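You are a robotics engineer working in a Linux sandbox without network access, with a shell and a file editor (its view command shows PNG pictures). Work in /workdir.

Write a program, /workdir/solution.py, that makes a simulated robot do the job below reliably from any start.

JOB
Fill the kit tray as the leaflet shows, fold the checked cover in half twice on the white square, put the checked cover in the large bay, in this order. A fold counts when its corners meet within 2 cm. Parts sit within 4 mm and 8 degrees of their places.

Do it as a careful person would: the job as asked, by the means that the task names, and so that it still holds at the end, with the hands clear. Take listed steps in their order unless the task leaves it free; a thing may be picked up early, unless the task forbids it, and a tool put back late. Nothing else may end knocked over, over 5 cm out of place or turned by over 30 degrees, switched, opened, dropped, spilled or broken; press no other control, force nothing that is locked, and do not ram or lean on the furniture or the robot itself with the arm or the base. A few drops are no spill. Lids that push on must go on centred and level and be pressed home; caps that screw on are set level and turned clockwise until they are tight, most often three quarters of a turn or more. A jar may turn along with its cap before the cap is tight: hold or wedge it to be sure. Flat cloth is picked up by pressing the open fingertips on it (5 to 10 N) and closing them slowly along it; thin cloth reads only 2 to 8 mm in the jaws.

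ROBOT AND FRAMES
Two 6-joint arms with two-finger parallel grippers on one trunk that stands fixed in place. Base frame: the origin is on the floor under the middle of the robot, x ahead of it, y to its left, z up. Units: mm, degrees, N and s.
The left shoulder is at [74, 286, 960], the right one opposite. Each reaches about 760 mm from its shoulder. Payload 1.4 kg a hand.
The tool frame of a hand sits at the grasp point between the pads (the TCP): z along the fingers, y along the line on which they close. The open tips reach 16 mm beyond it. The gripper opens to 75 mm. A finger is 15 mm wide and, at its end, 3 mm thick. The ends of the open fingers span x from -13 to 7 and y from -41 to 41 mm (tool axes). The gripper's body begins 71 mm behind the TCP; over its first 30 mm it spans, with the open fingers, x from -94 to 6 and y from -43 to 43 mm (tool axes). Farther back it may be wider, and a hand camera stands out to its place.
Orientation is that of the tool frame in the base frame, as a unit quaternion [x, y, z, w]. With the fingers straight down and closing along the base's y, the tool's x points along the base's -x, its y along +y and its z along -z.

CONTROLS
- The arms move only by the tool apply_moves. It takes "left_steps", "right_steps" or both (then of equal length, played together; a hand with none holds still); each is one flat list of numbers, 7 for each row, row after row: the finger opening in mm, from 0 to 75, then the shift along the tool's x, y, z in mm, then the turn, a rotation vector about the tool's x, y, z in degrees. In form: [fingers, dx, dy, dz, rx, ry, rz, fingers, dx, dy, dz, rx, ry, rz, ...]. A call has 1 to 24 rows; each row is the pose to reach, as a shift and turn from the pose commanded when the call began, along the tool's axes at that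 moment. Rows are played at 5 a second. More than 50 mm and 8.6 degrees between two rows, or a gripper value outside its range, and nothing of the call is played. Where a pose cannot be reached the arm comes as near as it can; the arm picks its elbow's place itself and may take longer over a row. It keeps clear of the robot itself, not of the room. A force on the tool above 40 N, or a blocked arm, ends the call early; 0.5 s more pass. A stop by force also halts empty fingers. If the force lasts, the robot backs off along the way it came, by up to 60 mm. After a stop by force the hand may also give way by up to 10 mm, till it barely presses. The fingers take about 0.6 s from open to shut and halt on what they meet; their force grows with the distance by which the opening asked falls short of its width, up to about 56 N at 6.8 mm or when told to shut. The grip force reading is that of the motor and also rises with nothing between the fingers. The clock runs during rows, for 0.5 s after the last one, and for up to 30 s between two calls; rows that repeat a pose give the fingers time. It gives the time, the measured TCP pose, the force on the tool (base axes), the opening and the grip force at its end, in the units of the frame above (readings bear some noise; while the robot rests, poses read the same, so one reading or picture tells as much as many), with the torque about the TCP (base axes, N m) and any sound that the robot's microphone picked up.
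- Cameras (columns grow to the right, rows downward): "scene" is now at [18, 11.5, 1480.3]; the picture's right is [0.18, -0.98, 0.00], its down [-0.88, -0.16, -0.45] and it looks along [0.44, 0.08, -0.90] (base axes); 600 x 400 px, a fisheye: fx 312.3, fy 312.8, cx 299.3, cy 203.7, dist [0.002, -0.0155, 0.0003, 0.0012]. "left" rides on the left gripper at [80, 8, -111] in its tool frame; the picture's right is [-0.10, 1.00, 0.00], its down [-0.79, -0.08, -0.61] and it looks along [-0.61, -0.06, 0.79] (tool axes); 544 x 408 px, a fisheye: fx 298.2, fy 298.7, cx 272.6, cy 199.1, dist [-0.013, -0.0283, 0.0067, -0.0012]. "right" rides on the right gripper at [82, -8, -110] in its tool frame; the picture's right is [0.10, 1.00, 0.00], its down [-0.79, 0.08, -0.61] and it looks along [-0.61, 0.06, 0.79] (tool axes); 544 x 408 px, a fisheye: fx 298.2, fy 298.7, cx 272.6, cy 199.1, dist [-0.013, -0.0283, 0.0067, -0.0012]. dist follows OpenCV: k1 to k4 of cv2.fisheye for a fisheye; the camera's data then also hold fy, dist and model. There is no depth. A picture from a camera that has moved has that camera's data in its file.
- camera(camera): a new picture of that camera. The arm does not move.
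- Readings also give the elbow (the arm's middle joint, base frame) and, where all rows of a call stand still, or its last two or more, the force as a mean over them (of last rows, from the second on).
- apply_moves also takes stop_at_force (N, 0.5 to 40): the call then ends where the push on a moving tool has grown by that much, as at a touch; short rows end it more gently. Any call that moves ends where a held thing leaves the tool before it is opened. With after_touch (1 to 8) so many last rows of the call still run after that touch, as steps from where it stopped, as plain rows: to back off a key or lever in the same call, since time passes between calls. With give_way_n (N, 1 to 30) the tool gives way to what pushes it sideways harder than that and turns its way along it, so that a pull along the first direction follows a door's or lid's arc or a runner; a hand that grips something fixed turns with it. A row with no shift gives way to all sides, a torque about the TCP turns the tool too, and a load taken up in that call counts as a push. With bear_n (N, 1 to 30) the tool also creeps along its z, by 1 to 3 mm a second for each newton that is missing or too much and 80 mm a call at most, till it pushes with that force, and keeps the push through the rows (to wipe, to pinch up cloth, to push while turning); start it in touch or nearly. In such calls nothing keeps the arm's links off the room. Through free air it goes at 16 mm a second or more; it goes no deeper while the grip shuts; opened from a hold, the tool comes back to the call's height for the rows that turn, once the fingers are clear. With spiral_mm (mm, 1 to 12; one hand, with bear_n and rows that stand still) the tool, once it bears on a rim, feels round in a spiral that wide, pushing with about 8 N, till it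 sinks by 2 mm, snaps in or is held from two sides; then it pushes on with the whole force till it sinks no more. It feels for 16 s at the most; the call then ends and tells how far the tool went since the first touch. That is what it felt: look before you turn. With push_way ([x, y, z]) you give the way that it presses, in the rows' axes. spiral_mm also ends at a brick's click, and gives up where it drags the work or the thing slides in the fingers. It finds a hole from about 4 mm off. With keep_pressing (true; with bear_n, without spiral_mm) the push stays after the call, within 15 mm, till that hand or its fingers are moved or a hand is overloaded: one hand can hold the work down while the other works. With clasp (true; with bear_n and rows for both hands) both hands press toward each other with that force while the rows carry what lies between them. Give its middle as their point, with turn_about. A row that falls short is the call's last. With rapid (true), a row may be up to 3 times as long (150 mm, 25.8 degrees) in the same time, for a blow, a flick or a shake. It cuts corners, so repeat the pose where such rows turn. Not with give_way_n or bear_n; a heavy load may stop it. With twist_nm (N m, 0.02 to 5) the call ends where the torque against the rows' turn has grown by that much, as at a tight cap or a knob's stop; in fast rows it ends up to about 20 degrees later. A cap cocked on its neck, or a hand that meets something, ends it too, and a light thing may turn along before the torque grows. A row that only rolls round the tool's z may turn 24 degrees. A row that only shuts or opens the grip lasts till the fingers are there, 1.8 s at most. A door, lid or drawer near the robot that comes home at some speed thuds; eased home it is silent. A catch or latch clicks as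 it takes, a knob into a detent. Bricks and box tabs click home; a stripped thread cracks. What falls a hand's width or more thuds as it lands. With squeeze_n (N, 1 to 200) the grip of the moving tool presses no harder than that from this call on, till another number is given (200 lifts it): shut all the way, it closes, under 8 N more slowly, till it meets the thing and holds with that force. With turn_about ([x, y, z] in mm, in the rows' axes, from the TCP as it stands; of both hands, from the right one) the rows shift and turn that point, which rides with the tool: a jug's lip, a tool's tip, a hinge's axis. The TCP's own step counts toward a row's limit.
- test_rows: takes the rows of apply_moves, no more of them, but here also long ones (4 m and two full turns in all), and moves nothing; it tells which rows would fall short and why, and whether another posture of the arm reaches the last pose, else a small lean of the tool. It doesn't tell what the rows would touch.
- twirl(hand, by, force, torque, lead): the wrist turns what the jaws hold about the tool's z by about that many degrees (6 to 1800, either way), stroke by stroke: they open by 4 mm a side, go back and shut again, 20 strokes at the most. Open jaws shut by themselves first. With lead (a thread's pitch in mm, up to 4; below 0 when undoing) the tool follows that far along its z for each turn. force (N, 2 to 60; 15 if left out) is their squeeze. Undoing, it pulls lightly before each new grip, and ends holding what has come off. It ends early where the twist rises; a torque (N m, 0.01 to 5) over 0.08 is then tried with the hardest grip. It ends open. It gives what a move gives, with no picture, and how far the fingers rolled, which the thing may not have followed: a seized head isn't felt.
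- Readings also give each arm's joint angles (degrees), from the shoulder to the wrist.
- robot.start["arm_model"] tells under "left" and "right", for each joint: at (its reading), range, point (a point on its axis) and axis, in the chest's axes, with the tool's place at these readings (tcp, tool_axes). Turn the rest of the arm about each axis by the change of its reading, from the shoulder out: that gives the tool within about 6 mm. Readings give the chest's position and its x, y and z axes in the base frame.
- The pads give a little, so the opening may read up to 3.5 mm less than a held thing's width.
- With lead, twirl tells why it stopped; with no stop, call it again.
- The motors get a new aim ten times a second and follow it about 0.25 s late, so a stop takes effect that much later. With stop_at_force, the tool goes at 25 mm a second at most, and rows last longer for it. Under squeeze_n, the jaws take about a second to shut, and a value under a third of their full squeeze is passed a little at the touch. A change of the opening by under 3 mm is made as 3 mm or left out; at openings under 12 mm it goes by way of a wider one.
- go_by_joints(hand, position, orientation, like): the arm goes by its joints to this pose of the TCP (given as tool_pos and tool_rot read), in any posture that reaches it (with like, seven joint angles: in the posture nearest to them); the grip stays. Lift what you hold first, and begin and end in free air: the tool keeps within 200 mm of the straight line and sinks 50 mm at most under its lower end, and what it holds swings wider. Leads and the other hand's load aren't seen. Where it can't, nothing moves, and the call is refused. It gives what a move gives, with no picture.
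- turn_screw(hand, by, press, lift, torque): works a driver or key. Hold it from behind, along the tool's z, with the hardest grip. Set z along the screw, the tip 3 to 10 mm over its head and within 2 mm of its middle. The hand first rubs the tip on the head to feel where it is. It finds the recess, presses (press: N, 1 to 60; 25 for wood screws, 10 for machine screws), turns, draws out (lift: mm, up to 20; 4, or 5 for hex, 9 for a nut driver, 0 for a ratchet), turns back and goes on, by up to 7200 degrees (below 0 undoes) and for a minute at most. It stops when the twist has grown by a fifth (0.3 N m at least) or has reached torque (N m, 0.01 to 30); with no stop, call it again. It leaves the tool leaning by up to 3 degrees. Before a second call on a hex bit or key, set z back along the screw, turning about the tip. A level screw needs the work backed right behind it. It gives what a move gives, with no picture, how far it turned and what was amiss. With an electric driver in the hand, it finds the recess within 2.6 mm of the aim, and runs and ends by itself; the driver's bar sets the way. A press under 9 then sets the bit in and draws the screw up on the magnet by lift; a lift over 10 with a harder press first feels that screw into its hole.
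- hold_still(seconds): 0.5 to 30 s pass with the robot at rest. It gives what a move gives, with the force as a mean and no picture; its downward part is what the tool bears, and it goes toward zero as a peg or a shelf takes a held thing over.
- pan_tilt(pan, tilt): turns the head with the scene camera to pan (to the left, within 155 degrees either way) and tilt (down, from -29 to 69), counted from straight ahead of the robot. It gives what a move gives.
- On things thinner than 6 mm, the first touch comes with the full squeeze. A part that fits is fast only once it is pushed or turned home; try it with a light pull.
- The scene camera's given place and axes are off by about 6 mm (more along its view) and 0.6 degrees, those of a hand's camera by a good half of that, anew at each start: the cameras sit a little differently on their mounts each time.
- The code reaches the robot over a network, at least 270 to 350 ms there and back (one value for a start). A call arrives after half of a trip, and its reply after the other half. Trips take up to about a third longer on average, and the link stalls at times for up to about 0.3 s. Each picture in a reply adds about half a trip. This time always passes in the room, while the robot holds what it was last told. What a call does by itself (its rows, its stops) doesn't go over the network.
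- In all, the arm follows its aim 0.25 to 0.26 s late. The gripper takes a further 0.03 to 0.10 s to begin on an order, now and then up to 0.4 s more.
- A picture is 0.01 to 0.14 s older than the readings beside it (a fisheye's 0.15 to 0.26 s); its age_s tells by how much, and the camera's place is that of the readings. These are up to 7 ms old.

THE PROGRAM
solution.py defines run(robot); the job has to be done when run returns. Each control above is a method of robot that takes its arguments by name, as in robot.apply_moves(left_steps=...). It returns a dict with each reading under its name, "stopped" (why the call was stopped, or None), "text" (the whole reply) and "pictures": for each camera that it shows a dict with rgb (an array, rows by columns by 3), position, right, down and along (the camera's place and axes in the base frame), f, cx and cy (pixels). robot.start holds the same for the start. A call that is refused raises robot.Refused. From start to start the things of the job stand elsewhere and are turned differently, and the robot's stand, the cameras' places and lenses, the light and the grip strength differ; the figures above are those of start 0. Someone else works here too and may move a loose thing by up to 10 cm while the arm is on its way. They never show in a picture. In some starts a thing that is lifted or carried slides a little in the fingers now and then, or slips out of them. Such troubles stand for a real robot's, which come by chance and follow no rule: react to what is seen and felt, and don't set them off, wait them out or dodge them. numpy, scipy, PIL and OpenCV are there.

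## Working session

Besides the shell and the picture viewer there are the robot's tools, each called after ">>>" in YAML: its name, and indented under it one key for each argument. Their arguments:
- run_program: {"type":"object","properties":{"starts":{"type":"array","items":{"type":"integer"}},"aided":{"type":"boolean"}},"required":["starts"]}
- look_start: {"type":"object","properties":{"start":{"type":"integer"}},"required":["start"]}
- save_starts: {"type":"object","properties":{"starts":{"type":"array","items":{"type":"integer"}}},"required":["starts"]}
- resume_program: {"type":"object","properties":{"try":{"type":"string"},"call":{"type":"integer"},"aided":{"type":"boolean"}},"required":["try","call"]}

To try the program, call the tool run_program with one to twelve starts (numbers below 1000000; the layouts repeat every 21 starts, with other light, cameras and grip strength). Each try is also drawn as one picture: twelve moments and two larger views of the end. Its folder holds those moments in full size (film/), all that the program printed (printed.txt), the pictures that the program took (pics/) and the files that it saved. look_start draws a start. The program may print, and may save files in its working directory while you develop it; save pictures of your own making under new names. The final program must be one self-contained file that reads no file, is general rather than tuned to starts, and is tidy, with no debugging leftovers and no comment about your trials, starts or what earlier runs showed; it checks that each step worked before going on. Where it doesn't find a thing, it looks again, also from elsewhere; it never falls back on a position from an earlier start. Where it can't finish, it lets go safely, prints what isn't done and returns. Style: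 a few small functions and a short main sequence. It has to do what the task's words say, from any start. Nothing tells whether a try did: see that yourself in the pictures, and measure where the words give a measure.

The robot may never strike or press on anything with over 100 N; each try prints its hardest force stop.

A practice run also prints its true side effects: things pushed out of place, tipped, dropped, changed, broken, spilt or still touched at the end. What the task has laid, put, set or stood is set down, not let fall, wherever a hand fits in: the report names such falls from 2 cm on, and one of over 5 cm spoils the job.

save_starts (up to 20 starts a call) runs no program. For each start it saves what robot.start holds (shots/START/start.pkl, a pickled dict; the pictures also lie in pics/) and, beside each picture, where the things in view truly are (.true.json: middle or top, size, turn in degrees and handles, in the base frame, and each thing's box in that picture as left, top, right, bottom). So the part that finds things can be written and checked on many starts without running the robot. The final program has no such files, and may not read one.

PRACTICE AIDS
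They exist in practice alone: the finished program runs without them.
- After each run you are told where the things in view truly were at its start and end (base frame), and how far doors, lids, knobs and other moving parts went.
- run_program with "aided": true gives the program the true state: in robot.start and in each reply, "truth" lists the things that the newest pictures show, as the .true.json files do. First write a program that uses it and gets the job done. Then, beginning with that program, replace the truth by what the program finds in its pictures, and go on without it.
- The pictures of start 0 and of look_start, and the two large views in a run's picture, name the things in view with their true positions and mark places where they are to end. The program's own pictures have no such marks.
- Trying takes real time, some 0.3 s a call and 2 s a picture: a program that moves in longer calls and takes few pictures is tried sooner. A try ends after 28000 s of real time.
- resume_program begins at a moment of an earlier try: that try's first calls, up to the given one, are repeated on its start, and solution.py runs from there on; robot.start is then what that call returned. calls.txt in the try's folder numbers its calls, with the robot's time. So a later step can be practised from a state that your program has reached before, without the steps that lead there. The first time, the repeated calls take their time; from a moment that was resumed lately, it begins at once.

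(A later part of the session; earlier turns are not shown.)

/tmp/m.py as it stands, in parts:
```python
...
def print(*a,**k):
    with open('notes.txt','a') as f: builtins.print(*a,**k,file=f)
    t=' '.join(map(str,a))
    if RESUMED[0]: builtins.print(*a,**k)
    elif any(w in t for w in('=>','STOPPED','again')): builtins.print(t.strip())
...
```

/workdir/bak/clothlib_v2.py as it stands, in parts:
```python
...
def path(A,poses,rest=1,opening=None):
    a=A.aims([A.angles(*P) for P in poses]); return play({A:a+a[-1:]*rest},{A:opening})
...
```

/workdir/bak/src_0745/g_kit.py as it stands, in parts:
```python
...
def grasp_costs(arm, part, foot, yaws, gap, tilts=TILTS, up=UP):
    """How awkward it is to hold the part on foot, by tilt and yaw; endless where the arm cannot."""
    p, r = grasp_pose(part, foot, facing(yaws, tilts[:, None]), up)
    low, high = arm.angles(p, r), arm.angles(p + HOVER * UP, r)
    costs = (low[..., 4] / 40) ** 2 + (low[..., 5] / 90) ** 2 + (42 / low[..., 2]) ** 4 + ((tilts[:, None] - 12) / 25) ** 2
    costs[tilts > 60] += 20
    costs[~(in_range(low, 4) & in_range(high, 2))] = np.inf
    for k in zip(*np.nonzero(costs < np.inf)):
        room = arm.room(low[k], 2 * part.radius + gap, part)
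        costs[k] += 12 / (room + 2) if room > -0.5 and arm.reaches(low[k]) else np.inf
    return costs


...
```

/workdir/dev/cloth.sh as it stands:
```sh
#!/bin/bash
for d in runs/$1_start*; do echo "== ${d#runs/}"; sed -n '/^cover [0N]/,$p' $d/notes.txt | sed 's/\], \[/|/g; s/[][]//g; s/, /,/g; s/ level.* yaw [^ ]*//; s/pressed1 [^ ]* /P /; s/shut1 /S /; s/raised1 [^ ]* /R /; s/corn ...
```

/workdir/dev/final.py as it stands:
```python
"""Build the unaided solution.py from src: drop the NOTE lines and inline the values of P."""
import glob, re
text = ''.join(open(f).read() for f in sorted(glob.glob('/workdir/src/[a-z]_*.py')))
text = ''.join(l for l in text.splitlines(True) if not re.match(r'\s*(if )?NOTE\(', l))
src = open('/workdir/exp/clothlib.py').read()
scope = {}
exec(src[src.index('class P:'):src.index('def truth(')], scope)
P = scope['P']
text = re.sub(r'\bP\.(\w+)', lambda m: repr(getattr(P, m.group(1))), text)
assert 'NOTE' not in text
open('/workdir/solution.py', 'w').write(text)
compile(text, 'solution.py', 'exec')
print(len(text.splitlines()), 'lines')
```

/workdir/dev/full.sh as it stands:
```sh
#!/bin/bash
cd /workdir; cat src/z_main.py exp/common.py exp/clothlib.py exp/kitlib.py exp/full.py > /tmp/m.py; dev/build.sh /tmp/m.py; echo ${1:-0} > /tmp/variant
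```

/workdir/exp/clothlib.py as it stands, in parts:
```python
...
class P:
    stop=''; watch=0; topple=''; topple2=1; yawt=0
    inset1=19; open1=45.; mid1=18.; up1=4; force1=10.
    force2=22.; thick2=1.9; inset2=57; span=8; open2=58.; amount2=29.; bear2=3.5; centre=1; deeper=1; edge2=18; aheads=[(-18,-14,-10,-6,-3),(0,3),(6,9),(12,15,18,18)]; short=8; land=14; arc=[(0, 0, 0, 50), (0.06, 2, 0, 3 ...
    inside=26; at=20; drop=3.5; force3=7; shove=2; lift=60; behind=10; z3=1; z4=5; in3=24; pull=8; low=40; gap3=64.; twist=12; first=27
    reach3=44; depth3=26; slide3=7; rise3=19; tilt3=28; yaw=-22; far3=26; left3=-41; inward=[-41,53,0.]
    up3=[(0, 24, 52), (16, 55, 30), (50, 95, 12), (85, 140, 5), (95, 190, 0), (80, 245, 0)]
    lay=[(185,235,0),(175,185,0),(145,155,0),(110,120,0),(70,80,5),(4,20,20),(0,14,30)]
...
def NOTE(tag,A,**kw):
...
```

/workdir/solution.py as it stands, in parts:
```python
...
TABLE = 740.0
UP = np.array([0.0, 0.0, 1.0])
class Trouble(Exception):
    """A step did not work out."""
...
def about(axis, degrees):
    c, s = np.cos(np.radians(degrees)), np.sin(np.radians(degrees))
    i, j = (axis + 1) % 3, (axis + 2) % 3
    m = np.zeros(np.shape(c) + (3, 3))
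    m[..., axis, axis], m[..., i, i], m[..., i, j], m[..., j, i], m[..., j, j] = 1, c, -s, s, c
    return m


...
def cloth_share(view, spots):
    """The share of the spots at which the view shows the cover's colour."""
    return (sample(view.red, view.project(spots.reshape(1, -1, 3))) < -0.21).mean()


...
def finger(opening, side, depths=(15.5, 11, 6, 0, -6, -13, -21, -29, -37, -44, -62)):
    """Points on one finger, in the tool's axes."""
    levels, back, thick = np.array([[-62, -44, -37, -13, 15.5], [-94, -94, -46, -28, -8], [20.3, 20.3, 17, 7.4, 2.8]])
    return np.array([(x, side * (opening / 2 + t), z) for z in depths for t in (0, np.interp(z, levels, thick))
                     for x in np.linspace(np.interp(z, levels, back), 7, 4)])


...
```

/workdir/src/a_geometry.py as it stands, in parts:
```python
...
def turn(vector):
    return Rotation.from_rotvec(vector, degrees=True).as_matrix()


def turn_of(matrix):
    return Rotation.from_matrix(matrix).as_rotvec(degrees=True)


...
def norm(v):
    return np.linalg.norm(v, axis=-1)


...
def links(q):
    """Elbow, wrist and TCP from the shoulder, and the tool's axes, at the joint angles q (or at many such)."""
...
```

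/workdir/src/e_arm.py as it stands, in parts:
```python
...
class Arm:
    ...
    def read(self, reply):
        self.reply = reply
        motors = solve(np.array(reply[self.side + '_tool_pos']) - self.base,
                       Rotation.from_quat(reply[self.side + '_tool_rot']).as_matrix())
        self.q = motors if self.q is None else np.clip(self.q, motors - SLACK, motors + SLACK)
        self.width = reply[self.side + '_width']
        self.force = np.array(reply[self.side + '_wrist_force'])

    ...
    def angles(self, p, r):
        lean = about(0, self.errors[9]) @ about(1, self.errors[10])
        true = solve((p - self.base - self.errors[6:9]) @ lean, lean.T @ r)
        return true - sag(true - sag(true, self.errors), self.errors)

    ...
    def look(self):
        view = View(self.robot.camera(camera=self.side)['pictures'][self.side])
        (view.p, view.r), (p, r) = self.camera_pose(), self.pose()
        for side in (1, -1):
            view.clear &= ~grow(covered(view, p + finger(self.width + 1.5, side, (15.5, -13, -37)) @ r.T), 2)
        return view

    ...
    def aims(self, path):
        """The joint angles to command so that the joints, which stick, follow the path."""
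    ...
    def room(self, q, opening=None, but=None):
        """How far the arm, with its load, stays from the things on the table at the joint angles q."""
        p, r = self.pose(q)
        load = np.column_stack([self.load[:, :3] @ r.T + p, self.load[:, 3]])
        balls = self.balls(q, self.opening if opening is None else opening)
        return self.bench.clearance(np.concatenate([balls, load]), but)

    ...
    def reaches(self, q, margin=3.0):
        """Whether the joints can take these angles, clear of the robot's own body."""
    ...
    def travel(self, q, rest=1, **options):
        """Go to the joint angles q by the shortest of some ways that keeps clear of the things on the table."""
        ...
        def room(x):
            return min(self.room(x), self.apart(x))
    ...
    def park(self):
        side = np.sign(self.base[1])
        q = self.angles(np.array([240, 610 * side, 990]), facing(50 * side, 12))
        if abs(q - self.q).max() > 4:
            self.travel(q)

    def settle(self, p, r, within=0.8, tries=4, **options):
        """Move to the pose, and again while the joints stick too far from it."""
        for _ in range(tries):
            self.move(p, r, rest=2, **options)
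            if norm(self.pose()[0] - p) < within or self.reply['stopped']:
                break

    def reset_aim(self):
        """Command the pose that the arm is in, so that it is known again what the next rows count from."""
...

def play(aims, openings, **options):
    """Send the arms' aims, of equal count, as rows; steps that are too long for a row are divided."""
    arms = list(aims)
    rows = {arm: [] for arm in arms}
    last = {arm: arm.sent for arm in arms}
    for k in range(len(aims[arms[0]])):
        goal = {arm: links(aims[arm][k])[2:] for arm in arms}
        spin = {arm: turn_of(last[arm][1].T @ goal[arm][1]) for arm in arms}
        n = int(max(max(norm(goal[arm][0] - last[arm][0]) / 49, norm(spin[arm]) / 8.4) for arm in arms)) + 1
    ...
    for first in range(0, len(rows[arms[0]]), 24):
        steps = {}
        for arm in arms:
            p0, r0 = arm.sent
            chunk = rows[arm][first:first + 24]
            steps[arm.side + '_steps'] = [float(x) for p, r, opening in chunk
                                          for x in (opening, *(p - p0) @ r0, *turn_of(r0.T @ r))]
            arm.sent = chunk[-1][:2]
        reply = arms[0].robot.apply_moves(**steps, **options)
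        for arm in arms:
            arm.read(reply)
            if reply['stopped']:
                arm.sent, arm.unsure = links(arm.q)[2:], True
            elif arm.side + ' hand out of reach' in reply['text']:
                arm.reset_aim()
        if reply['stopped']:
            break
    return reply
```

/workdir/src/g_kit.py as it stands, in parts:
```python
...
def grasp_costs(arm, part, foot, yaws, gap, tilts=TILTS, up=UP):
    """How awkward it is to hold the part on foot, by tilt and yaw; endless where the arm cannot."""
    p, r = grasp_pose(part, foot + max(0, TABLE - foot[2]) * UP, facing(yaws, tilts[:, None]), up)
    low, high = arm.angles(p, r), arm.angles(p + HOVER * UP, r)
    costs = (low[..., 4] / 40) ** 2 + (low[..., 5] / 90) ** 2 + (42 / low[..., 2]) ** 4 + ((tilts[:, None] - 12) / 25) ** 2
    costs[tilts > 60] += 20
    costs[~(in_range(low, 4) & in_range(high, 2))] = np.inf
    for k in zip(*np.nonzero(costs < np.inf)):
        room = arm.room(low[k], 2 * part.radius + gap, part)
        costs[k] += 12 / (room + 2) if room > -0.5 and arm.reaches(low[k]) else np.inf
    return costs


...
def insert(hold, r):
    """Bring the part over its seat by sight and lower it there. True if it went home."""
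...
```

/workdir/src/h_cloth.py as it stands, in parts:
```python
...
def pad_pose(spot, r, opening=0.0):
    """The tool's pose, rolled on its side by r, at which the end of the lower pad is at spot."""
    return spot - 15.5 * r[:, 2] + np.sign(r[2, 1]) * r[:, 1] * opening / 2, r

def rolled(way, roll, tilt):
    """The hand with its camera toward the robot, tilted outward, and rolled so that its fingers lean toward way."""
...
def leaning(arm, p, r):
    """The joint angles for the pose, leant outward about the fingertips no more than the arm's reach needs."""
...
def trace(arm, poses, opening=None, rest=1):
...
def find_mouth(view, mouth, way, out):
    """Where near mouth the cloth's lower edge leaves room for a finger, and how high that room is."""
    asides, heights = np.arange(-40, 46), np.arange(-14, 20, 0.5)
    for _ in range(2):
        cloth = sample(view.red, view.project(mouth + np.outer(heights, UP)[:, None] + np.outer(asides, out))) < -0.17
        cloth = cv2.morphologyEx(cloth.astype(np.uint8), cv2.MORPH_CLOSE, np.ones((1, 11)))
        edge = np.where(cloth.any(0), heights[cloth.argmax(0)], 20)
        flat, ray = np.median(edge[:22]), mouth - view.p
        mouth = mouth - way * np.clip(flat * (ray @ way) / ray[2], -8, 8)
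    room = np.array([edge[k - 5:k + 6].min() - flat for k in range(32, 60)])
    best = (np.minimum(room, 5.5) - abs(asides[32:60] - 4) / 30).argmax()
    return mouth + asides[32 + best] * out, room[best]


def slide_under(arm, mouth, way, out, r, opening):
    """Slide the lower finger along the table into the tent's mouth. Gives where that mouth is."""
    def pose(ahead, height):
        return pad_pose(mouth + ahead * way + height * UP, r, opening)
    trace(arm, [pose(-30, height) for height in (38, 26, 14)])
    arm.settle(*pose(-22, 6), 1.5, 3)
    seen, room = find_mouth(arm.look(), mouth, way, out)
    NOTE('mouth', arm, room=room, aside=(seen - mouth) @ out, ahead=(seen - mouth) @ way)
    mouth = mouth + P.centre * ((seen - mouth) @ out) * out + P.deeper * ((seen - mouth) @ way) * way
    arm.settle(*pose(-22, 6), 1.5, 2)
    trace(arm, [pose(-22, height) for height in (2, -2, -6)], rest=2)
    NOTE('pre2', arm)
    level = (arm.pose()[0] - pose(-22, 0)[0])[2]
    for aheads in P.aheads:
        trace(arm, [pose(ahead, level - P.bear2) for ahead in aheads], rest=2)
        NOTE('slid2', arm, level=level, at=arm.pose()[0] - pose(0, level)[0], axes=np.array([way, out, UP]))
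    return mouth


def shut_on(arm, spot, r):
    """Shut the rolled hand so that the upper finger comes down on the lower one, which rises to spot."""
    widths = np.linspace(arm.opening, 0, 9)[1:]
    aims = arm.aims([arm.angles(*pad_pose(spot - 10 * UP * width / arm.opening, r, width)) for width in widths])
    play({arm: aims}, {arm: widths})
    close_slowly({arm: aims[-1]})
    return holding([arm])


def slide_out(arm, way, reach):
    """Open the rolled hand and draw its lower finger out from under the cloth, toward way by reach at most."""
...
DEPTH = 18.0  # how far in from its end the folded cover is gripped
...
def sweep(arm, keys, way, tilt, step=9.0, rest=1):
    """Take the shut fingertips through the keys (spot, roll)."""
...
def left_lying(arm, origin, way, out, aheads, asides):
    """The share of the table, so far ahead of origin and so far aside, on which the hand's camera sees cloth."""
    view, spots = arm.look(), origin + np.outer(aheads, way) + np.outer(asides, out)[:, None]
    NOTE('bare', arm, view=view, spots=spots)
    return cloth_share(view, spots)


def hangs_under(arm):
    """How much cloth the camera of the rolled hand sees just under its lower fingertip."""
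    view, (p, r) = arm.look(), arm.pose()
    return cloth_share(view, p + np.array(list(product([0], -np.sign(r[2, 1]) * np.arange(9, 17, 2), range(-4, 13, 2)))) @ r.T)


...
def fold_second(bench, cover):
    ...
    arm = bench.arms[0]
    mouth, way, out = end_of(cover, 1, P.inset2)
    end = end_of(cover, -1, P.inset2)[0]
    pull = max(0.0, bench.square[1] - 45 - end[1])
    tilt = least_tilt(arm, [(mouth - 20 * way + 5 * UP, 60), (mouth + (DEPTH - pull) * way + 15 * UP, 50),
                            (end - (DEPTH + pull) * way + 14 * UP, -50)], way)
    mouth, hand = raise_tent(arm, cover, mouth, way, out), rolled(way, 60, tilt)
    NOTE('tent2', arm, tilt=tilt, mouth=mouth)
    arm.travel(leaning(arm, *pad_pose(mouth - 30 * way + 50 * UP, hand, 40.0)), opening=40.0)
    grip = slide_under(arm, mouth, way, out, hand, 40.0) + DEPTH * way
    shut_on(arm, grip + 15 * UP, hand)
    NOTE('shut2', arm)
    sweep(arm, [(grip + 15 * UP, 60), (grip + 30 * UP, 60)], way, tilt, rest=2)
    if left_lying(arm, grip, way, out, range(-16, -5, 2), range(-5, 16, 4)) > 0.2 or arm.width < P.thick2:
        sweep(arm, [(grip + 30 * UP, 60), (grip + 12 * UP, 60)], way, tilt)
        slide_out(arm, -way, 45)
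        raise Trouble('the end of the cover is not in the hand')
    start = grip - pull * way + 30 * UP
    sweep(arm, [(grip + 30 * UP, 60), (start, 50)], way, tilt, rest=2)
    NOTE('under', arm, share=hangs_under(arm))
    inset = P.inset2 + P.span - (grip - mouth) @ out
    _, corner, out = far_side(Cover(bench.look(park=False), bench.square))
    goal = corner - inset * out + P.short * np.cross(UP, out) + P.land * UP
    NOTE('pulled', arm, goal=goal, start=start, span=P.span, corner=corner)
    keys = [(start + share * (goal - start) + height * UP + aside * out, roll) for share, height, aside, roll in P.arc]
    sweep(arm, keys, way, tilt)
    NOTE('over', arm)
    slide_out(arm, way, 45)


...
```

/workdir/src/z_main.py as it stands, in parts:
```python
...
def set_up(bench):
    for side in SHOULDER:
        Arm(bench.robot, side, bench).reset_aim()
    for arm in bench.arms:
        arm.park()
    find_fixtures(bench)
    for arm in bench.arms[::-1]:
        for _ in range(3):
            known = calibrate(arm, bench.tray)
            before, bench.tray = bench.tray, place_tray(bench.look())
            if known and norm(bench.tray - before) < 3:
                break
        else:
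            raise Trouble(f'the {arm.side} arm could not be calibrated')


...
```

```bash
cd /workdir && dev/cloth.sh 164 | uniq | cut -c1-330 | grep -v '^ *$' | head -90; cat src/c_cover.py; cat exp/full.py
```

```text
== 164_start0
cover 0 306,312 0.92 19,1 cost 0.4 r-7.0 l5.0 l-0.5 l-7.0 l-1.5 r6.5 up1 16.6,45.0 4,3 S 2.1,2.1 off 3,1 R off 2,0 
cover 1 154,306 0.90 -78,23 2,5|-6,4  strip@116gathered -12 w37 mouth room 5.5 aside 4 ahead 2 -8,2,1-1,1,18,1,114,2,1shut2 2.5 bare 0.00 0.00 under 0.00 span 8 over k-tip 57,-10,0|60,-19,-2|63,-15,-12 
cover 2 152,160 0.87 -73,22 -7,1|0,5|0,-3 max 9 top 36 
== 164_start11
cover 0 306,312 0.92 -10,47 cost 2.1 r-8.0 l10.0 l0.5 l-4.0 l-1.0 r-5.0 up1 17.2,44.8 3,4 S 2.0,2.0 off 4,2 R off 1,-3 
cover 1 152,311 0.88 -37,20 1,7|-2,5  strip@116gathered -13 w37 mouth room 5.0 aside 3 ahead 6 -8,1,1-2,1,14,1,113,1,1shut2 2.8 bare 0.00 0.08 under 0.00 span 8 over k-tip 57,-17,12|62,-15,-2|70,-12,-11 
cover 2 155,160 0.87 -34,28 -2,6|-9,-7|-5,-2 max 15 top 33 
pinch off 0.3 w 2.4 -4,5|-6,-7|-6,-3 max 13 low3 -4,4|-6,-7|-5,-4 max 12 bare 0.00 -0.03 w 2.4 along 74,34 peek3 -4,4|-5,-5|-5,-2 max 10 bare 0.00 -0.04 k2-tip 46,-14,6 held3 -5,2|-6,0|-5,1 max 13 shut3 4.0 hang3 2,-3|-10,2|-8,1 max 14 tilt3 13 laid3 -4,-3|-8,5|-7,3 max 15 
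=> -3,3|-7,3|-8,-1 max 9 top 56
== 164_start12
cover 0 308,312 0.92 -10,20 cost 2.4 r-5.0 l4.5 l1.0 l-8.5 l-1.5 r2.5 up1 17.3,45.1 4,3 S 2.0,2.0 off 4,-2 R off 3,-3 
cover 1 152,308 0.91 -17,24 3,5|-3,4  strip@116gathered -13 w37 mouth room 8.0 aside 4 ahead 6 -10,1,1-5,2,12,2,211,2,1shut2 1.9 bare 0.22 -0.09 Looking again: the end of the cover is not in the hand.
cover 1 151,304 0.90 -22,27 5,3|-4,2  strip@156gathered -14 w37 mouth room 7.5 aside 4 ahead 2 -11,0,1-6,1,11,2,110,3,0shut2 1.9 bare 0.19 0.00 under 0.50 span 8 over k-tip 126,124,-12|61,-20,-5|66,5,-11 
cover None 201,210 0.64 0,46 
cover None 202,210 0.64 0,46 
cover None 201,210 0.65 0,46 
cover None 201,210 0.64 0,46 
STOPPED the cover does not lie folded twice
== 164_start18
== 164_start20
cover 0 306,313 0.91 38,2 cost 0.9 r-7.5 l6.5 l1.5 l-12.5 l1.5 r5.0 up1 16.3,44.8 5,4 S 2.3,2.3 off 2,-3 R off 0,-2 
cover 1 148,306 0.88 -23,23 5,3|-6,2  strip@119gathered -12 w37 mouth room 3.5 aside 3 ahead -0 -10,3,0-2,2,12,2,012,3,0shut2 1.5 bare 0.50 -0.18 Looking again: the end of the cover is not in the hand.
cover 1 152,300 0.87 -26,25 8,3|-5,1  strip@157gathered -10 w39 mouth room 5.5 aside -1 ahead -5 -8,3,0-3,3,14,3,013,4,1shut2 2.7 bare 0.00 0.04 under 0.00 span 8 over k-tip 64,-5,17|42,-7,23|73,0,-11 
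cover 2 152,160 0.86 -30,16 -7,-4|-1,-7|-12,-22 max 25 top 29 
== 164_start3
cover 0 304,310 0.91 16,46 cost inf 
cover 0 304,310 0.92 -16,14 cost 1.7 r-8.0 l4.5 l1.0 l8.5 l1.0 r4.0 up1 16.9,45.2 3,2 S 2.7,2.5 off 4,0 R off 3,-1 
cover 1 148,303 0.88 -17,23 6,3|-5,2  strip@131gathered -15 w37 mouth room 6.5 aside 4 ahead 1 -5,0,10,1,15,2,114,1,1shut2 2.4 bare 0.00 0.08 under 0.00 span 8 over k-tip 61,-16,11|61,-17,-2|64,-16,-11 
cover 2 150,155 0.88 -14,26 -5,2|1,-1|-1,-2 max 8 top 31 
== 164_start4
cover 0 300,309 0.91 24,15 cost inf 
cover 0 302,308 0.91 -68,-29 cost 3.0 r-5.5 l4.5 l1.0 l7.5 l0.5 r4.5 up1 16.8,44.8 4,3 S 2.2,2.2 off 10,-1 R off 6,-2 
cover 1 154,306 0.87 -108,34 -11,11|-4,10  strip@132gathered -13 w37 mouth room 5.5 aside 18 ahead 2 -10,1,1-5,0,13,0,115,2,1shut2 3.4 bare 0.00 0.08 under 0.00 span 8 over k-tip 24,3,6|36,-18,11|46,-22,-11 
cover 2 155,162 0.84 -98,23 -5,8|-21,10|-7,-2 max 30 top 30 
== 164_start5
cover 0 306,314 0.91 17,47 cost 1.8 r-6.0 l5.5 l-0.5 l-7.0 l-1.0 r3.0 up1 17.8,45.0 3,3 S 2.1,2.4 off -2,-1 R off -3,-2 
cover 1 151,308 0.91 -72,16 -2,5|-4,4  strip@115gathered -14 w28 mouth room 5.0 aside 14 ahead -1 -9,4,1-2,3,16,3,114,4,1shut2 2.9 bare 0.00 -0.02 under 0.00 span 8 over k-tip 47,-20,14|55,-24,3|65,-14,-13 
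cover 2 155,159 0.87 -69,22 -5,2|-15,-12|-7,-12 max 19 top 36 
== 164_start6
cover 0 306,311 0.92 -21,6 cost 0.9 r-6.5 l5.0 l-2.5 l10.0 l-1.0 r4.0 up1 16.7,45.0 5,2 S 1.9,1.9 off 7,2 R off 5,0 
cover 1 148,308 0.90 -76,23 2,5|-2,4  strip@118gathered -13 w28 mouth room 3.5 aside 6 ahead 3 -8,1,1-2,1,14,1,113,2,1shut2 1.9 bare 0.00 0.03 under 0.00 span 8 over k-tip 51,-5,-7|49,-17,-3|59,-4,-13 
cover 2 152,159 0.87 -78,27 -4,-2|-7,-1|-8,-14 max 16 top 38 
== 164_start7
cover 0 305,312 0.92 33,13 cost 1.9 r-6.5 l5.0 l-0.5 l9.0 l0.5 r6.0 up1 16.3,45.1 4,2 S 2.0,2.4 off 3,-2 R off 0,-3 
cover 1 147,309 0.89 -22,29 2,4|-3,3  strip@116gathered -13 w27 mouth room 5.5 aside 17 ahead 2 -6,2,1-3,1,10,1,111,2,1shut2 3.3 bare 0.00 0.04 under 0.11 span 8 over k-tip 27,14,9|20,5,15|50,-10,-10 
cover 2 151,157 0.88 -17,26 -3,2|-12,-5|-11,-12 max 25 top 27 
== 164_start8
cover 0 306,311 0.91 28,-3 cost 2.3 r-5.5 l6.0 l1.0 l-8.5 l0.0 r5.5 up1 16.6,45.1 4,7 S 2.2,1.9 off -2,-3 R off -4,-4 
cover 1 148,308 0.88 -20,22 3,4|-6,3  strip@120gathered -13 w37 mouth room 5.5 aside 1 ahead -2 -9,2,0-4,2,02,2,011,2,0shut2 1.9 bare 0.00 -0.02 under 0.22 span 8 over k-tip 68,-4,-8|61,-24,-7|70,-9,-11 
cover 2 157,160 0.84 -24,25 -8,-3|-2,3|-6,-15 max 19 top 33 
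== 164_start9
cover 0 305,314 0.91 -9,26 cost 0.5 r-4.0 l6.5 l-1.0 l-8.5 l-0.5 r-0.5 up1 16.6,45.0 2,3 S 2.2,2.0 off 1,0 R off -1,-1 
cover 1 149,308 0.89 -68,20 3,3|-4,3  strip@116gathered -10 w29 mouth room 4.5 aside 19 ahead -3 -6,0,0-2,2,03,3,012,3,0shut2 1.6 bare 0.42 -0.09 Looking again: the end of the cover is not in the hand.
cover 1 150,302 0.90 -70,22 2,3|-5,2  strip@153gathered -11 w29 mouth room 5.5 aside 9 ahead -7 -8,5,1-3,5,12,5,014,5,0shut2 2.5 bare 0.00 0.01 under 0.00 span 8 over k-tip 48,-20,10|58,-26,3|59,-27,-14 
cover 2 150,154 0.92 -56,20 -5,-1|6,9|3,-1 max 15 top 26 


# ---------------------------------------------------------------- finding the cover

def from_above(view, image, middle, half, step, height=2.0):
    """The image as it would show straight from above on a level round middle, and the places of its pixels."""
    offsets = np.arange(-half, half + 0.1, step)
    grid = at(middle, height) + np.stack(np.meshgrid(offsets, offsets, [0], indexing='ij'), -1)[:, :, 0]
    return sample(image.astype(np.float32), view.project(grid)), grid


def cloth_share(view, spots):
    """The share of the spots at which the view shows the cover's colour."""
    return (sample(view.red, view.project(spots.reshape(1, -1, 3))) < -0.21).mean()


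class Cover:
    """The cover as it lies near middle: its outline, four corners (anticlockwise), sides and how well it fills them."""

    def __init__(self, view, middle):
        shade, grid = from_above(view, -view.red * (abs(view.blue) < 0.35), middle, 400, 1.5)
        mask = shrink(grow(shade > 0.19, 16), 16)
        contours = cv2.findContours(mask.astype(np.uint8), cv2.RETR_EXTERNAL, cv2.CHAIN_APPROX_NONE)[0]
        if not contours or max(map(cv2.contourArea, contours)) < 3000:
            raise Trouble('the cover is not in sight')
        columns, rows = max(contours, key=cv2.contourArea)[:, 0].T
        self.outline = grid[rows, columns] - 2 * UP
        flat = self.outline[:, :2].astype(np.float32)
        box = np.array([at(xy) for xy in cv2.boxPoints(cv2.minAreaRect(flat))])
        self.middle = box.mean(0)
        box = np.array(sorted(box, key=lambda corner: heading(corner - self.middle)))
        self.sides = np.sort(norm(box[:2] - box[1:3]))
        self.filled = cv2.contourArea(flat) / self.sides.prod()
        self.corners = np.array([self.corner(box[k], box[k - 1], box[k - 3]) for k in range(4)])

    def corner(self, near, before, after):
        """Where the edges meet that run from near the one point toward the other two."""
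        axes = unit(np.array([before, after]) - near)
        own = (self.outline - near) @ axes.T
        lines = []
        for along, across in (own.T, own.T[::-1]):
            edge = (along > across + 10) & (along < 75) & (across < 35)
            lines.append(np.polyfit(along[edge], across[edge], 1) if edge.sum() > 8 else (0, 0))
        (a, b), (c, d) = lines
        return near + np.linalg.solve([[-a, 1], [1, -c]], [b, d]) @ axes

    def folds(self):
        """How often the cover lies neatly folded; None if it lies otherwise."""
        for count, sides in enumerate(((303, 303), (152, 303), (154, 154))):
            if (abs(self.sides - sides) < 25).all() and self.filled > 0.8:
                return count
        return None

    def crossing(self, point, way):
        """Where a line from a point within the cover leaves it."""
        offsets = self.outline - point
        edge = (abs(offsets @ np.cross(UP, way)) < 12) & (offsets @ way > 0)
        if not edge.any():
            raise Trouble('the cover does not lie in shape')
        return point + way * np.median(offsets[edge] @ way)

    def moved(self, view):
        """Whether cloth shows now just outside the outline."""
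        outside = self.outline + 16 * unit(self.outline - self.middle) + 2 * UP
        return (sample(view.red, view.project(outside[None])) < -0.19).mean() > 0.08
_kit_note=NOTE
QUIET=[1]
def NOTE(tag,A,**kw):
    if tag=='arc':
        if P.watch:
            rows=between([(*spot,roll*2) for spot,roll in kw['keys']],9.)
            for part in np.array_split(np.array(rows),P.watch):
                trace(A,[pad_pose(row[:3],rolled(kw['way'],row[3]/2,kw['tilt'])) for row in part],rest=0)
                k,c=truth(A.robot,'arc'); tip=A.pose()[0]+15.5*A.pose()[1][:,2]
                print('\n  tip',I(tip-at(kw['keys'][-1][0])),'roll',I(part[-1][3]/2),'k0,k3',I((k-tip*[1,1,0]-TABLE*UP)[[0,3]]),end='')
        return P.watch
    _full_note(tag,A,**kw)
    if tag==P.stop or tag=='cover' and P.stop=='two' and kw['cover'].folds()==2: raise Stop()
class Stop(Exception): pass
def _full_note(tag,A,**kw):
    if tag=='part': save_state(A.robot,A,kw['part'].name.split()[0],T=TT[0]) if kw['part'].name in('pincushion',) else 0; return
    if tag=='stage':
        name={3:'ready',2:'filled',1:'folded',0:'end'}[kw['left']]
        if name in('ready','end'):
            A.look(); r=shot(A.robot,'scene',what=name); b=tlist(r,'large bay')
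            if b and name=='ready': TT[0]=np.array([*(np.array(b[0]['top'][:2])+[0,65]),0]); SHIFT[0]=(A.tray-TT[0])*[1,1,0]
            c=tlist(r,'checked cover')
            if b and c and name=='end': print('\n=>',stack(np.array(c[0]['own_corners']),c[0]),'in bay',I(np.array(c[0]['corners'])-b[0]['top']))
        if name!='end': print(); save_state(A.robot,A,name,T=TT[0])
    elif tag=='cover':
        c=kw['cover']; k,t=truth(A.robot,'cover')
        print('\ncover',c.folds(),I(c.sides),'%.2f'%c.filled,I((c.middle-at(A.square))[:2]),*([I((k[[0,1]]-k[[3,2]])[:,:2])] if c.folds()==1 else [stack(k,t)] if c.folds()==2 else []),end=' ')
        if c.folds()==1: save_state(A.robot,A,'strip',T=TT[0])
        if c.folds()==1 and P.stop=='strip': raise Stop()
    elif tag=='check':
        p=kw['part']; LOG.append(dict(what=tag,side=A.side,pic=pic(kw['view']),name=p.name,foot=kw['seat'],up=UP,pose=A.pose()))
        c=[t for t in A.robot.truth or [] if t['name'].split()[-1]==p.name.split()[-1] and 'centre' in t]; c=min(c,key=lambda t:norm(t['centre']-p.foot)) if c else {}; print('',I(c.get('foot_top_z',[0])[0]),end='')
        print(' chk %.2f'%kw['score'],I(kw['off']),kw['count'],*([I(wrap(A.bench.tray[2]-90-p.lettering))] if p.labelled else []),end='')
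    elif tag=='stripe': print(A.side[0]+'%.1f'%kw['off'],end=' ')
    elif tag=='fits':
        if kw['part'].fallen: print(' fits',[('%.2f'%f[0],I(f[1]),I(heading(f[2]))) for f in kw['fits']],end=''); LOG.append(dict(what='fits',side='any',pic=pic(kw['view']),fits=kw['fits'],name=kw['part'].name))
    elif tag=='offset': print('offset',I(np.array(kw['d'])[:,:2]),end=' ')
    elif tag=='close':
        if kw['count']<50 or norm(kw['off'])>6: print(' close %.2f'%kw['score'],kw['count'],I(kw['off']),end='')
    elif tag=='miss':
        if norm(kw['miss'])>2.5: print(' MISS',I(kw['miss']),end='')
    elif tag=='cost': print('cost %.1f'%kw['cost'],end=' ')
    elif tag=='dragged': handshot(A,tag)
    elif tag=='bare': v=kw['view']; x=sample(v.red,v.project(kw['spots'])); print('bare %.2f %.2f'%((x<-.21).mean(),np.median(x)),end=' ')
    elif tag in('lifted1','run1'):
        if P.watch:
            k,t=truth(A.robot,tag); handshot(A,tag); tips=np.array([B.pose()[0]+15.5*B.pose()[1][:,2] for B in A.bench.arms])
            print('\n',tag,[B.width for B in A.bench.arms],I(tips-TABLE*UP),I(k[[0,3,1,2]]-tips[[0,0,1,1]]*[1,1,0]-TABLE*UP),end=' ')
    elif tag=='pre2': handshot(A,tag)
    elif tag=='mouth': print('mouth room %.1f aside %.0f ahead %.0f'%(kw['room'],kw['aside'],kw['ahead']),end=' ')
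    elif tag=='slid2':
        r=handshot(A,tag); print(I(kw['axes']@kw['at']),end='')
    elif tag=='gathered': handshot(A,tag); print('gathered %.0f w%.0f'%(kw['aside'],A.width),end=' ')
    elif tag=='under': print('under %.2f'%kw['share'],end=' ')
    elif tag in('pressed1','tent1'): handshot(A,tag)
    elif tag in('up1',):
        for B in A.bench.arms: handshot(B,tag)
        print(tag,[B.width for B in A.bench.arms],I([(B.pose()[0]-tip_pose(TABLE*UP,B.pose()[1])[0])[2] for B in A.bench.arms]),end=' ')
    elif tag in('top3','mid3'): print('tilt3',kw['tilt3'],end=' ')
    elif tag in('shut1','raised1'):
        for B in A.bench.arms: r=handshot(B,tag); LOG[-1]['kw']=kw
        c=tlist(r,'checked cover'); k=np.array(c[0]['own_corners'])+SHIFT[0] if c else np.zeros((4,3))
        tips=[B.pose()[0]+15.5*B.pose()[1][:,2] for B in A.bench.arms]
        print(tag,[B.width for B in A.bench.arms],'off',I([(norm(k[a]-t)-norm(k[b]-t))/2 for (a,b),t in zip(((0,3),(1,2)),tips)]),*(['level',F1([np.degrees(B.pose()[1][2,1]) for B in A.bench.arms]),'tilt',I([np.degrees(np.arccos(-B.pose()[1][2,2])) for B in A.bench.arms]),'yaw',I([heading(B.pose()[1][:,1])-90 for B in A.bench.arms])] if tag=='pressed1' else []),end=' ')
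    elif tag=='off': LOG[-1]['off']=kw; print(' |',*I(kw['off']),end='')
    elif tag=='released': print(' home',int(kw['home']),end='')
    elif QUIET[0] and tag in('mid3','in'): pass
    elif QUIET[0] and tag in('tent2','pulled','over','pinch3','low3','peek3','in3','on3','held3','hang3','laid3'):
        r=handshot(A,tag); LOG[-1]['kw']=kw
        c=tlist(r,'checked cover'); k=np.array(c[0]['own_corners']) if c else None
        if tag=='pinch3': print('\npinch off %.1f w'%kw['aside'],A.width,stack(k) if c else '',end=' ')
        if tag=='pulled': print('span %.0f'%kw['span'],'corner err',I((kw['corner']-k[[1,2]]-SHIFT[0])[:,:2]) if c else '',end=' ')
        if tag=='over' and c: print('over k-tip',I((k+SHIFT[0]-A.pose()[0]-15.5*A.pose()[1][:,2])[[0,3,2]]),end=' '); return
        if tag=='peek3': print('w',kw['w'],'along',I((kw['grip']-kw['mouth'])@np.array([kw['out'],kw['way']]).T),end=' ')
        if tag=='held3' and c: print('k2-tip',I(k[2]+SHIFT[0]-A.pose()[0]-15.5*A.pose()[1][:,2]),end=' ')
        if tag in('low3','peek3','held3','hang3','laid3','over') and c: print(tag,stack(k),end=' ')
        if tag in('low3','in3','on3'): print('gap %.0f'%LOG[-1]['apart'],end=' ')
    elif QUIET[0] and tag in('shut2','shut3'): r=handshot(A,tag); LOG[-1]['kw']=kw; print(tag,A.width,end=' ')
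    else: _kit_note(tag,A,**kw)
TT=[np.zeros(3)]
def topple_test(bench,name):
    bench.survey(); part=[p for p in bench.parts if p.name==name][0]
    try:
        if part.foot is None: search(bench,part)
        if P.topple2:
            for _ in range(4):
                arm,here,there,stop=plan_transfer(bench,part)
                if approach(arm,part,here): break
            hold=take(arm,part,here)
            if P.topple2>0:
                spot=stopovers(bench,type('X',(),dict(foot=hold.where()[0],)))[0]
                r=facing(heading(spot-arm.base)+P.yawt,0)
                arm.travel(leaning(arm,*hold.pose(spot+HOVER*UP,r)),rest=2)
                up=about(2,heading(spot-arm.base)+P.yawt)@about(1,38)@UP
                arm.move(*hold.pose(spot+(part.radius*.62+3)*UP,r,up),10,rest=3)
            arm.load=arm.load[:0]; arm.follow([arm.q]*4,75.,learn=False); p,r=arm.pose(); trace(arm,[(p+h*UP,r) for h in(10,30,60)])
            print('\nDROPPED')
        def step(_):
            bench.survey(); shot(bench.robot,'scene',what='survey')
            print('\nsurvey',None if part.foot is None else I(part.foot),F1(part.up),[(t['name'],I(np.array(t['centre'])+SHIFT[0])) for t in LOG[-1]['truth'] if t['name'].split()[-1]==name.split()[-1] and 'centre' in t],end=' ')
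            if part.seated: return True
            if part.foot is None: search(bench,part)
            transfer(bench,part)
        keep_trying(step,7,'not seated'); print('\n=> seated',name)
    except Trouble as e: print('\nSTOPPED topple',e)
import builtins
def print(*a,**k):
    with open('notes.txt','a') as f: builtins.print(*a,**k,file=f)
    t=' '.join(map(str,a))
    if RESUMED[0]: builtins.print(*a,**k)
    elif any(w in t for w in('=>','STOPPED','again')): builtins.print(t.strip())
RESUMED=[0]
STAGES=dict(ready=1,pincushion=1,button=1,filled=2,strip=2,folded=3)
def run(robot):
  try:
    robot=Spy(robot); steps=[set_up,fill_tray,fold_cover,stow_cover]; first=0
    if robot.start['t']>1:
        RESUMED[0]=1
        run_,name,last,a=eval(open('/tmp/resume').read())[variant()]; a and apply(a)
        bench,X=load_state(robot,run_,name); TT[0]=X['T']; first=STAGES[name]
    else:
        bench=Bench(robot); last=4
        V=eval(open('/tmp/variants').read()) if __import__('os').path.exists('/tmp/variants') else [{}]
        apply(V[int(__import__('re').findall(r'\d+',__import__('os').getcwd())[-1])%len(V)] if 'start' in __import__('os').getcwd() else V[variant()%len(V)])
    BENCH[0]=bench
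    try:
        for k in range(first,last):
            if k==1 and __import__('os').path.exists('/tmp/nokit'):
                if P.topple: topple_test(bench,P.topple)
                continue
            steps[k](bench); NOTE('stage',bench,left=3-k)
    except Stop: return
    except Trouble as e: print('\nSTOPPED',e)
    for A in bench.arms: A.park()
    print('calls',robot.n)
  finally: save()
```

```bash
cd /workdir && diff -q src/h_cloth.py bak/src_0745/h_cloth.py; cat src/d_bench.py | sed -n 1,129p
```

```text
Files src/h_cloth.py and bak/src_0745/h_cloth.py differ


# ---------------------------------------------------------------- keeping clear

def finger(opening, side, depths=(15.5, 11, 6, 0, -6, -13, -21, -29, -37, -44, -62)):
    """Points on one finger, in the tool's axes."""
    levels, back, thick = np.array([[-62, -44, -37, -13, 15.5], [-94, -94, -46, -28, -8], [20.3, 20.3, 17, 7.4, 2.8]])
    return np.array([(x, side * (opening / 2 + t), z) for z in depths for t in (0, np.interp(z, levels, thick))
                     for x in np.linspace(np.interp(z, levels, back), 7, 4)])


@lru_cache
def hand_balls(opening):
    """Balls (x, y, z, radius) that cover the fingers, the gripper's body and its camera, in the tool's axes."""
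    balls = [(*point, 0) for side in (1, -1) for point in finger(opening, side)]
    balls += [(x, y, z, 10) for x in (-84, -60, -30, -4) for y in (-33, 0, 33) for z in (-68, -95)]
    balls += [(x, 0, -130, 14) for x in (15, 38, 61)]
    return np.array(balls + [(-44, 0, -125, 42), (-44, 0, -166, 40), (90, 0, -121, 21)], float)


def gap_between(a, b):
    return (cdist(a[:, :3], b[:, :3]) - a[:, 3:] - b[:, 3]).min()


class Bench:
    """What stands on the table: places (x, y, yaw) of the fixtures, and the parts."""

    def __init__(self, robot):
        self.robot, self.head_error = robot, np.zeros(6)
        self.tray = self.square = self.leaflet = None
        self.parts, self.arms = kit(), []

    def look(self, park=True):
        """The head's view of the table, with the arms out of its way."""
        for arm in self.arms * park:
            arm.park()
        view = View(self.robot.camera(camera='scene')['pictures']['scene'])
        view.p, view.r = view.p + self.head_error[:3], turn(self.head_error[3:]) @ view.r
        return view

    def survey(self):
        """Look where the tray and the parts stand now."""
        view = self.look()
        self.tray = place_tray(view)
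        cover, _ = scan_shape(view, teal(view), ~teal(view), rectangle(150, 150), self.square - [132, 132, 42],
                              self.square + [132, 132, 42], (12, 12, 6))
        self.cover, self.view = placed(rectangle(158, 158), cover), view
        for part in self.parts:
            part.seated = part.seated and part.match(view, patch(self.seat(part), 4, 2)).max() > 0.1
            if part.seated:
                part.foot, part.up = self.seat(part), UP
            elif not self.spot(view, part, self.ground()):
                part.foot = None

    def ground(self):
        """Points all over the table where parts may stand."""
        feet = patch(placed(np.array([150, -280, 0]), self.square), 520, 5)
        return feet[(feet[:, 0] > self.square[0] - 230) & (feet[:, 0] < self.leaflet[0] + 130)]

    def behind_leaflet(self, eye, points):
        """Which of the points the leaflet hides from eye."""
        eye, points = ((x - at(self.leaflet)) @ about(2, self.leaflet[2]) for x in (eye, points))
        near, far = ((x - LEAFLET[0]) @ LEAFLET_FRONT for x in (eye, points))
        crossings = eye + (points - eye) * (near / (near - far))[:, None]
        return (near * far < 0) & (abs(crossings[:, 1]) < LEAFLET[1, 1]) & (crossings[:, 2] < LEAFLET[2, 2])

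    def spot(self, view, part, ground):
        """Find the part on or near one of the points of ground; one that has fallen may lie on its side."""
        usable = ~covered(view, self.cover) if 'teal' in part.name else 1.0

        def best(feet, ups=UP):
            scores = part.match(view, feet, ups, usable)
            return scores.max(), feet[scores.argmax()], np.broadcast_to(ups, feet.shape)[scores.argmax()]
        ground = self.grounded(ground)
        ground = ground[~self.behind_leaflet(view.p, ground + part.height / 2 * UP)]
        if not len(ground):
            return False
        found = [best(patch(best(ground)[1], 6, 1.5))]
        if part.fallen:
            found.append(best(*part.sideways(view, ground, usable)))
        NOTE('spot', None, part=part, score=max(x[0] for x in found), found=found)
        fits = []
        for score, foot, up in found:
            if score > 0.3 and norm(foot - view.p) < 400:
                step = 4 / max(0.28, unit(view.p - foot - part.grip * up)[2])
                foot, up, count = part.fit_resting(view, [foot], up, step * np.arange(-2, 3))
                fits.append((score + count / 150, foot, up))
            elif score > 0.3:
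                fits.append((score, foot, up))
        if not fits:
            return False
        NOTE('fits', None, fits=fits, view=view, part=part)
        _, foot, part.up = max(fits, key=lambda fit: fit[0])
        if part.foot is None or norm(foot - part.foot) > 12:
            part.lettering = None
        part.foot = foot
        return True

    def grounded(self, points):
        """The points, brought to the level of the table or of the tray's floor."""
        within = (abs((points - at(self.tray)) @ about(2, self.tray[2]))[:, :2] < TRAY_HALF).all(1)
        return np.column_stack([points[:, :2], TABLE + FLOOR * within])

    def seat(self, part):
        return placed(part.seat, self.tray)

    def posts(self, but):
        """Upright obstacles as rows (x, y of one end, x, y of the other, radius, height)."""
        shapes = [(a, b, 2, WALL_TOP) for a, b in WALLS] + [(c, c, radius + 2, CUP_TOP) for c, radius in CUPS]
        shapes += [(c, c, 5, PEG_TOP) for c in PEGS]
        posts = [(*placed(np.array([*a, 0]), self.tray)[:2], *placed(np.array([*b, 0]), self.tray)[:2], *size)
                 for a, b, *size in shapes]
        return np.array(posts + [part.post() for part in self.parts if part is not but and part.foot is not None], float)

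    def clearance(self, balls, but=None):
        """The least room that the balls leave to the table and all on it but one part."""
        points, radii = balls[:, :3] - TABLE * UP, balls[:, 3]
        room = points[:, 2]
        if self.tray is not None:
            posts = self.posts(but)
            offset, span = points[:, None, :2] - posts[:, :2], posts[:, 2:4] - posts[:, :2]
            share = np.clip((offset * span).sum(2) / ((span * span).sum(1) + 1e-9), 0, 1)
            beside, above = norm(offset - share[..., None] * span) - posts[:, 4], points[:, 2:] - posts[:, 5]
            gaps = np.where((beside > 0) & (above > 0), np.hypot(beside, above), np.maximum(beside, above))
            own = (balls[:, :3] - at(self.leaflet)) @ about(2, self.leaflet[2])
            front = (own - LEAFLET[0]) @ LEAFLET_FRONT
            stand = np.max([front, abs(own[:, 1]) - LEAFLET[1, 1], own[:, 2] - LEAFLET[2, 2]], 0)
            room = np.min([room, gaps.min(1), stand - 8], 0)
        return (room - radii).min()
```

```bash
cd /workdir && cp -r src bak/src_0830 && cp exp/clothlib.py bak/clothlib_0830.py && python3 - <<'E'
import re
def sub(f,a,b):
    t=open(f).read(); assert t.count(a)==1,(f,a,t.count(a)); open(f,'w').write(t.replace(a,b))
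f='exp/clothlib.py'
sub(f,"inset2=57; span=8; open2=58.; amount2=29.","inset2=60; span=5; open2=66.; amount2=28.")
sub(f,"edge2=18","edge2=11"); sub(f,"short=8","short=10")
f='src/h_cloth.py'
t=open(f).read()
a=t.index('def slide_under'); b=t.index('def shut_on')
t=t[:a]+'''def slide_under(arm, mouth, way, out, hand):
    """Slide the lower finger, its end level, along the table into the tent's mouth. Gives where it went in."""
    r = hand @ about(2, -np.degrees(np.arctan(hand[2, 0] / hand[2, 1])))

    def pose(ahead, height):
        return pad_pose(mouth + ahead * way + height * UP, r, 40.0)
    if not arm.reaches(arm.angles(*pose(-22, 0))):
        r = hand
    arm.travel(leaning(arm, *pose(-30, 50)), opening=40.0)
    trace(arm, [pose(-30, height) for height in (38, 26, 14)])
    arm.settle(*pose(-22, 6), 1.5, 3)
    offset = find_mouth(arm.look(), mouth, way, out) - mouth
    NOTE('mouth', arm, room=0, aside=offset @ out, ahead=offset @ way)
    mouth = mouth + np.clip(offset @ out - 8, -7, 5) * out + offset @ way * way
    arm.settle(*pose(-22, 6), 1.5, 2)
    trace(arm, [pose(-22, height) for height in (2, -2, -6)], rest=2)
    level = (arm.pose()[0] - pose(-22, 0)[0])[2]
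    trace(arm, [pose(ahead, level - P.bear2) for ahead in np.arange(-18, DEPTH + 4, 3)], rest=4)
    return mouth


'''+t[b:]
open(f,'w').write(t)
sub(f,'''"""Where near mouth the cloth's lower edge leaves room for a finger, and how high that room is."""''','''"""Where near mouth the cloth's lower edge leaves room for a finger."""''')
sub(f,"return mouth + asides[32 + best] * out, room[best]","return mouth + asides[32 + best] * out")
sub(f,"""    arm.travel(leaning(arm, *pad_pose(mouth - 30 * way + 50 * UP, hand, 40.0)), opening=40.0)
    grip = slide_under(arm, mouth, way, out, hand, 40.0) + DEPTH * way
""","""    grip = slide_under(arm, mouth, way, out, hand) + DEPTH * way
""")
sub(f,"""    NOTE('under', arm, share=hangs_under(arm))
    inset = P.inset2 + P.span - (grip - mouth) @ out
""","""    if hangs_under(arm) > 0.3:
        sweep(arm, [(start, 50), (grip + 30 * UP, 60), (grip + 12 * UP, 60)], way, tilt)
        slide_out(arm, -way, 45)
        raise Trouble('a layer of the cover has slipped from the hand')
    inset = P.inset2 + P.span - 0.5 * (grip - mouth) @ out
""")
sub(f,"""    return cloth_share(view, p + np.array(list(product([0], -np.sign(r[2, 1]) * np.arange(9, 17, 2), range(-4, 13, 2)))) @ r.T)""",
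"""    spots = product([0], -np.sign(r[2, 1]) * np.arange(9, 17, 2), range(-4, 13, 2))
    return cloth_share(view, p + np.array(list(spots)) @ r.T)""")
sub(f,"""    view, spots = arm.look(), origin + np.outer(aheads, way) + np.outer(asides, out)[:, None]
    NOTE('bare', arm, view=view, spots=spots)
    return cloth_share(view, spots)""","""    return cloth_share(arm.look(), origin + np.outer(aheads, way) + np.outer(asides, out)[:, None])""")
sub('src/g_kit.py',"foot + max(0, TABLE - foot[2]) * UP, facing","foot, facing")
sub('src/z_main.py',"""    for arm in bench.arms:
        arm.park()
""" if 0 else """ + '.')
    for arm in bench.arms:
        arm.park()""",""" + '.')
    for arm in bench.arms:
        arm.reset_aim()
        arm.park()""")
sub('src/e_arm.py',"""        reply = arms[0].robot.apply_moves(**steps, **options)
""","""        reply = arms[0].robot.apply_moves(**steps, **options)
""")
E
diff bak/src_0745/g_kit.py src/g_kit.py; grep -n "Refused" -r runs/164_start18/printed.txt | head -3; tail -12 runs/164_start18/calls.txt | cut -c1-260; python3 dev/final.py && python3 -m pyflakes solution.py | head; cat dev/seq.py | head -30
```

```text
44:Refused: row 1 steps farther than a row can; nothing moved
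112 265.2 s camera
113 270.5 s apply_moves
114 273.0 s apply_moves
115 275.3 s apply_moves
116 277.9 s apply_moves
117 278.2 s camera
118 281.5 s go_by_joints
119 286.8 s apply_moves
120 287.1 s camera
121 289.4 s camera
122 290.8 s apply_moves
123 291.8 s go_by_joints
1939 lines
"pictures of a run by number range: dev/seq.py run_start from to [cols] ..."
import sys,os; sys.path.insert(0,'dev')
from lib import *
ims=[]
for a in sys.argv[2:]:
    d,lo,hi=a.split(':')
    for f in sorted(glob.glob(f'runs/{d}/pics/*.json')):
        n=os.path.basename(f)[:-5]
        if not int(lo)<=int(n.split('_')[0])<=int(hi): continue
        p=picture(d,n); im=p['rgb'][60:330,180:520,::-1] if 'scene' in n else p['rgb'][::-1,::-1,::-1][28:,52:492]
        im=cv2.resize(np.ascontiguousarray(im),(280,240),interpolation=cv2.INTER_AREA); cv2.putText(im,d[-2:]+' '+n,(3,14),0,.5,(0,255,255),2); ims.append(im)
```

```bash
cd /workdir && python3 - <<'E'
f='src/e_arm.py'
t=open(f).read()
a=t.index('def play(')
t=t[:a]+'''def rows_between(last, goal):
    """Poses for the arms, in step with each other and each within a row's length of the one before."""
    spin = {arm: turn_of(last[arm][1].T @ goal[arm][1]) for arm in last}
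    n = int(max(max(norm(goal[arm][0] - last[arm][0]) / 49, norm(spin[arm]) / 8.4) for arm in last)) + 1
    return [{arm: (p + (goal[arm][0] - p) * i / n, r @ turn(spin[arm] * i / n)) for arm, (p, r) in last.items()}
            for i in range(1, n + 1)]


def play(aims, openings, **options):
    """Send the arms' aims, of equal count, as rows; steps that are too long for a row are divided."""
    arms = list(aims)
    widths = {arm: np.atleast_1d(arm.opening if openings.get(arm) is None else openings[arm]) for arm in arms}
    rows = [(k, dict(zip(arms, (links(q)[2:] for q in qs)))) for k, qs in enumerate(zip(*aims.values()))]
    for arm in arms:
        arm.opening = float(widths[arm][:len(rows)][-1])
    while True:
        last, divided = {arm: arm.sent for arm in arms}, []
        for k, goal in rows:
            divided += [(k, poses) for poses in rows_between(last, goal)]
            last = goal
        chunk, rows, steps = divided[:24], divided[24:], {}
        for arm in arms:
            (p0, r0), arm.sent = arm.sent, chunk[-1][1][arm]
            steps[arm.side + '_steps'] = [float(x) for k, poses in chunk for x in (
                widths[arm][:k + 1][-1], *(poses[arm][0] - p0) @ r0, *turn_of(r0.T @ poses[arm][1]))]
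        reply = arms[0].robot.apply_moves(**steps, **options)
        short = [arm for arm in arms if arm.side + ' hand out of reach' in reply['text']]
        for arm in arms:
            arm.read(reply)
            if reply['stopped']:
                arm.sent, arm.unsure = links(arm.q)[2:], True
            elif arm in short:
                arm.reset_aim()
        if reply['stopped'] or not rows or short and rows[0][0] == chunk[0][0]:
            return reply
'''
open('/tmp/old_play.py','w').write(open(f).read()[a:])
open(f,'w').write(t)
E
python3 dev/final.py && python3 - <<'E'
import sys; sys.path.insert(0,'/workdir')
import numpy as np, solution as S
ns=dict(S.__dict__); exec(open('/tmp/old_play.py').read(),ns)
class R:
    def __init__(s): s.c=[]
    def apply_moves(s,**k): s.c.append(k); return dict(stopped=None,text='')
class A:
    def __init__(s,side,r,q): s.side=side; s.robot=r; s.opening=50.; s.sent=S.links(q)[2:]
    def read(s,r): pass
rng=np.random.default_rng(0)
for n,op in((1,None),(7,30.),(40,[4,10,18]),(30,np.linspace(40,0,60))):
    q0=np.array([0,20,80,10,5,0.]); qs=[list(q0+np.cumsum(rng.normal(0,4,(n,6)),0)) for _ in 'ab']; out=[]
    for pl in(ns['play'],S.play):
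        r=R(); a,b=A('left',r,q0),A('right',r,q0); pl({a:qs[0],b:qs[1]},{a:op},squeeze_n=3); out.append((r.c,a.opening,b.opening))
    print(len(out[0][0]),len(out[1][0]),max(abs(np.array(x[k])-y[k]).max() for x,y in zip(out[0][0],out[1][0]) for k in x),out[0][1:],out[1][1:])
h=S.rolled(np.array([0,-1.,0]),60,20); r=h@S.about(2,-np.degrees(np.arctan(h[2,0]/h[2,1]))); print(h[2].round(2),r[2].round(2))
E
```

```text
1939 lines
1 1 0.0 (50.0, 50.0) (50.0, 50.0)
1 1 0.0 (30.0, 50.0) (30.0, 50.0)
4 4 5.684341886080802e-14 (18.0, 50.0) (18.0, 50.0)
3 3 2.842170943040401e-14 (20.33898305084746, 50.0) (20.33898305084746, 50.0)
[-0.17 -0.87 -0.47] [ 0.   -0.88 -0.47]
```

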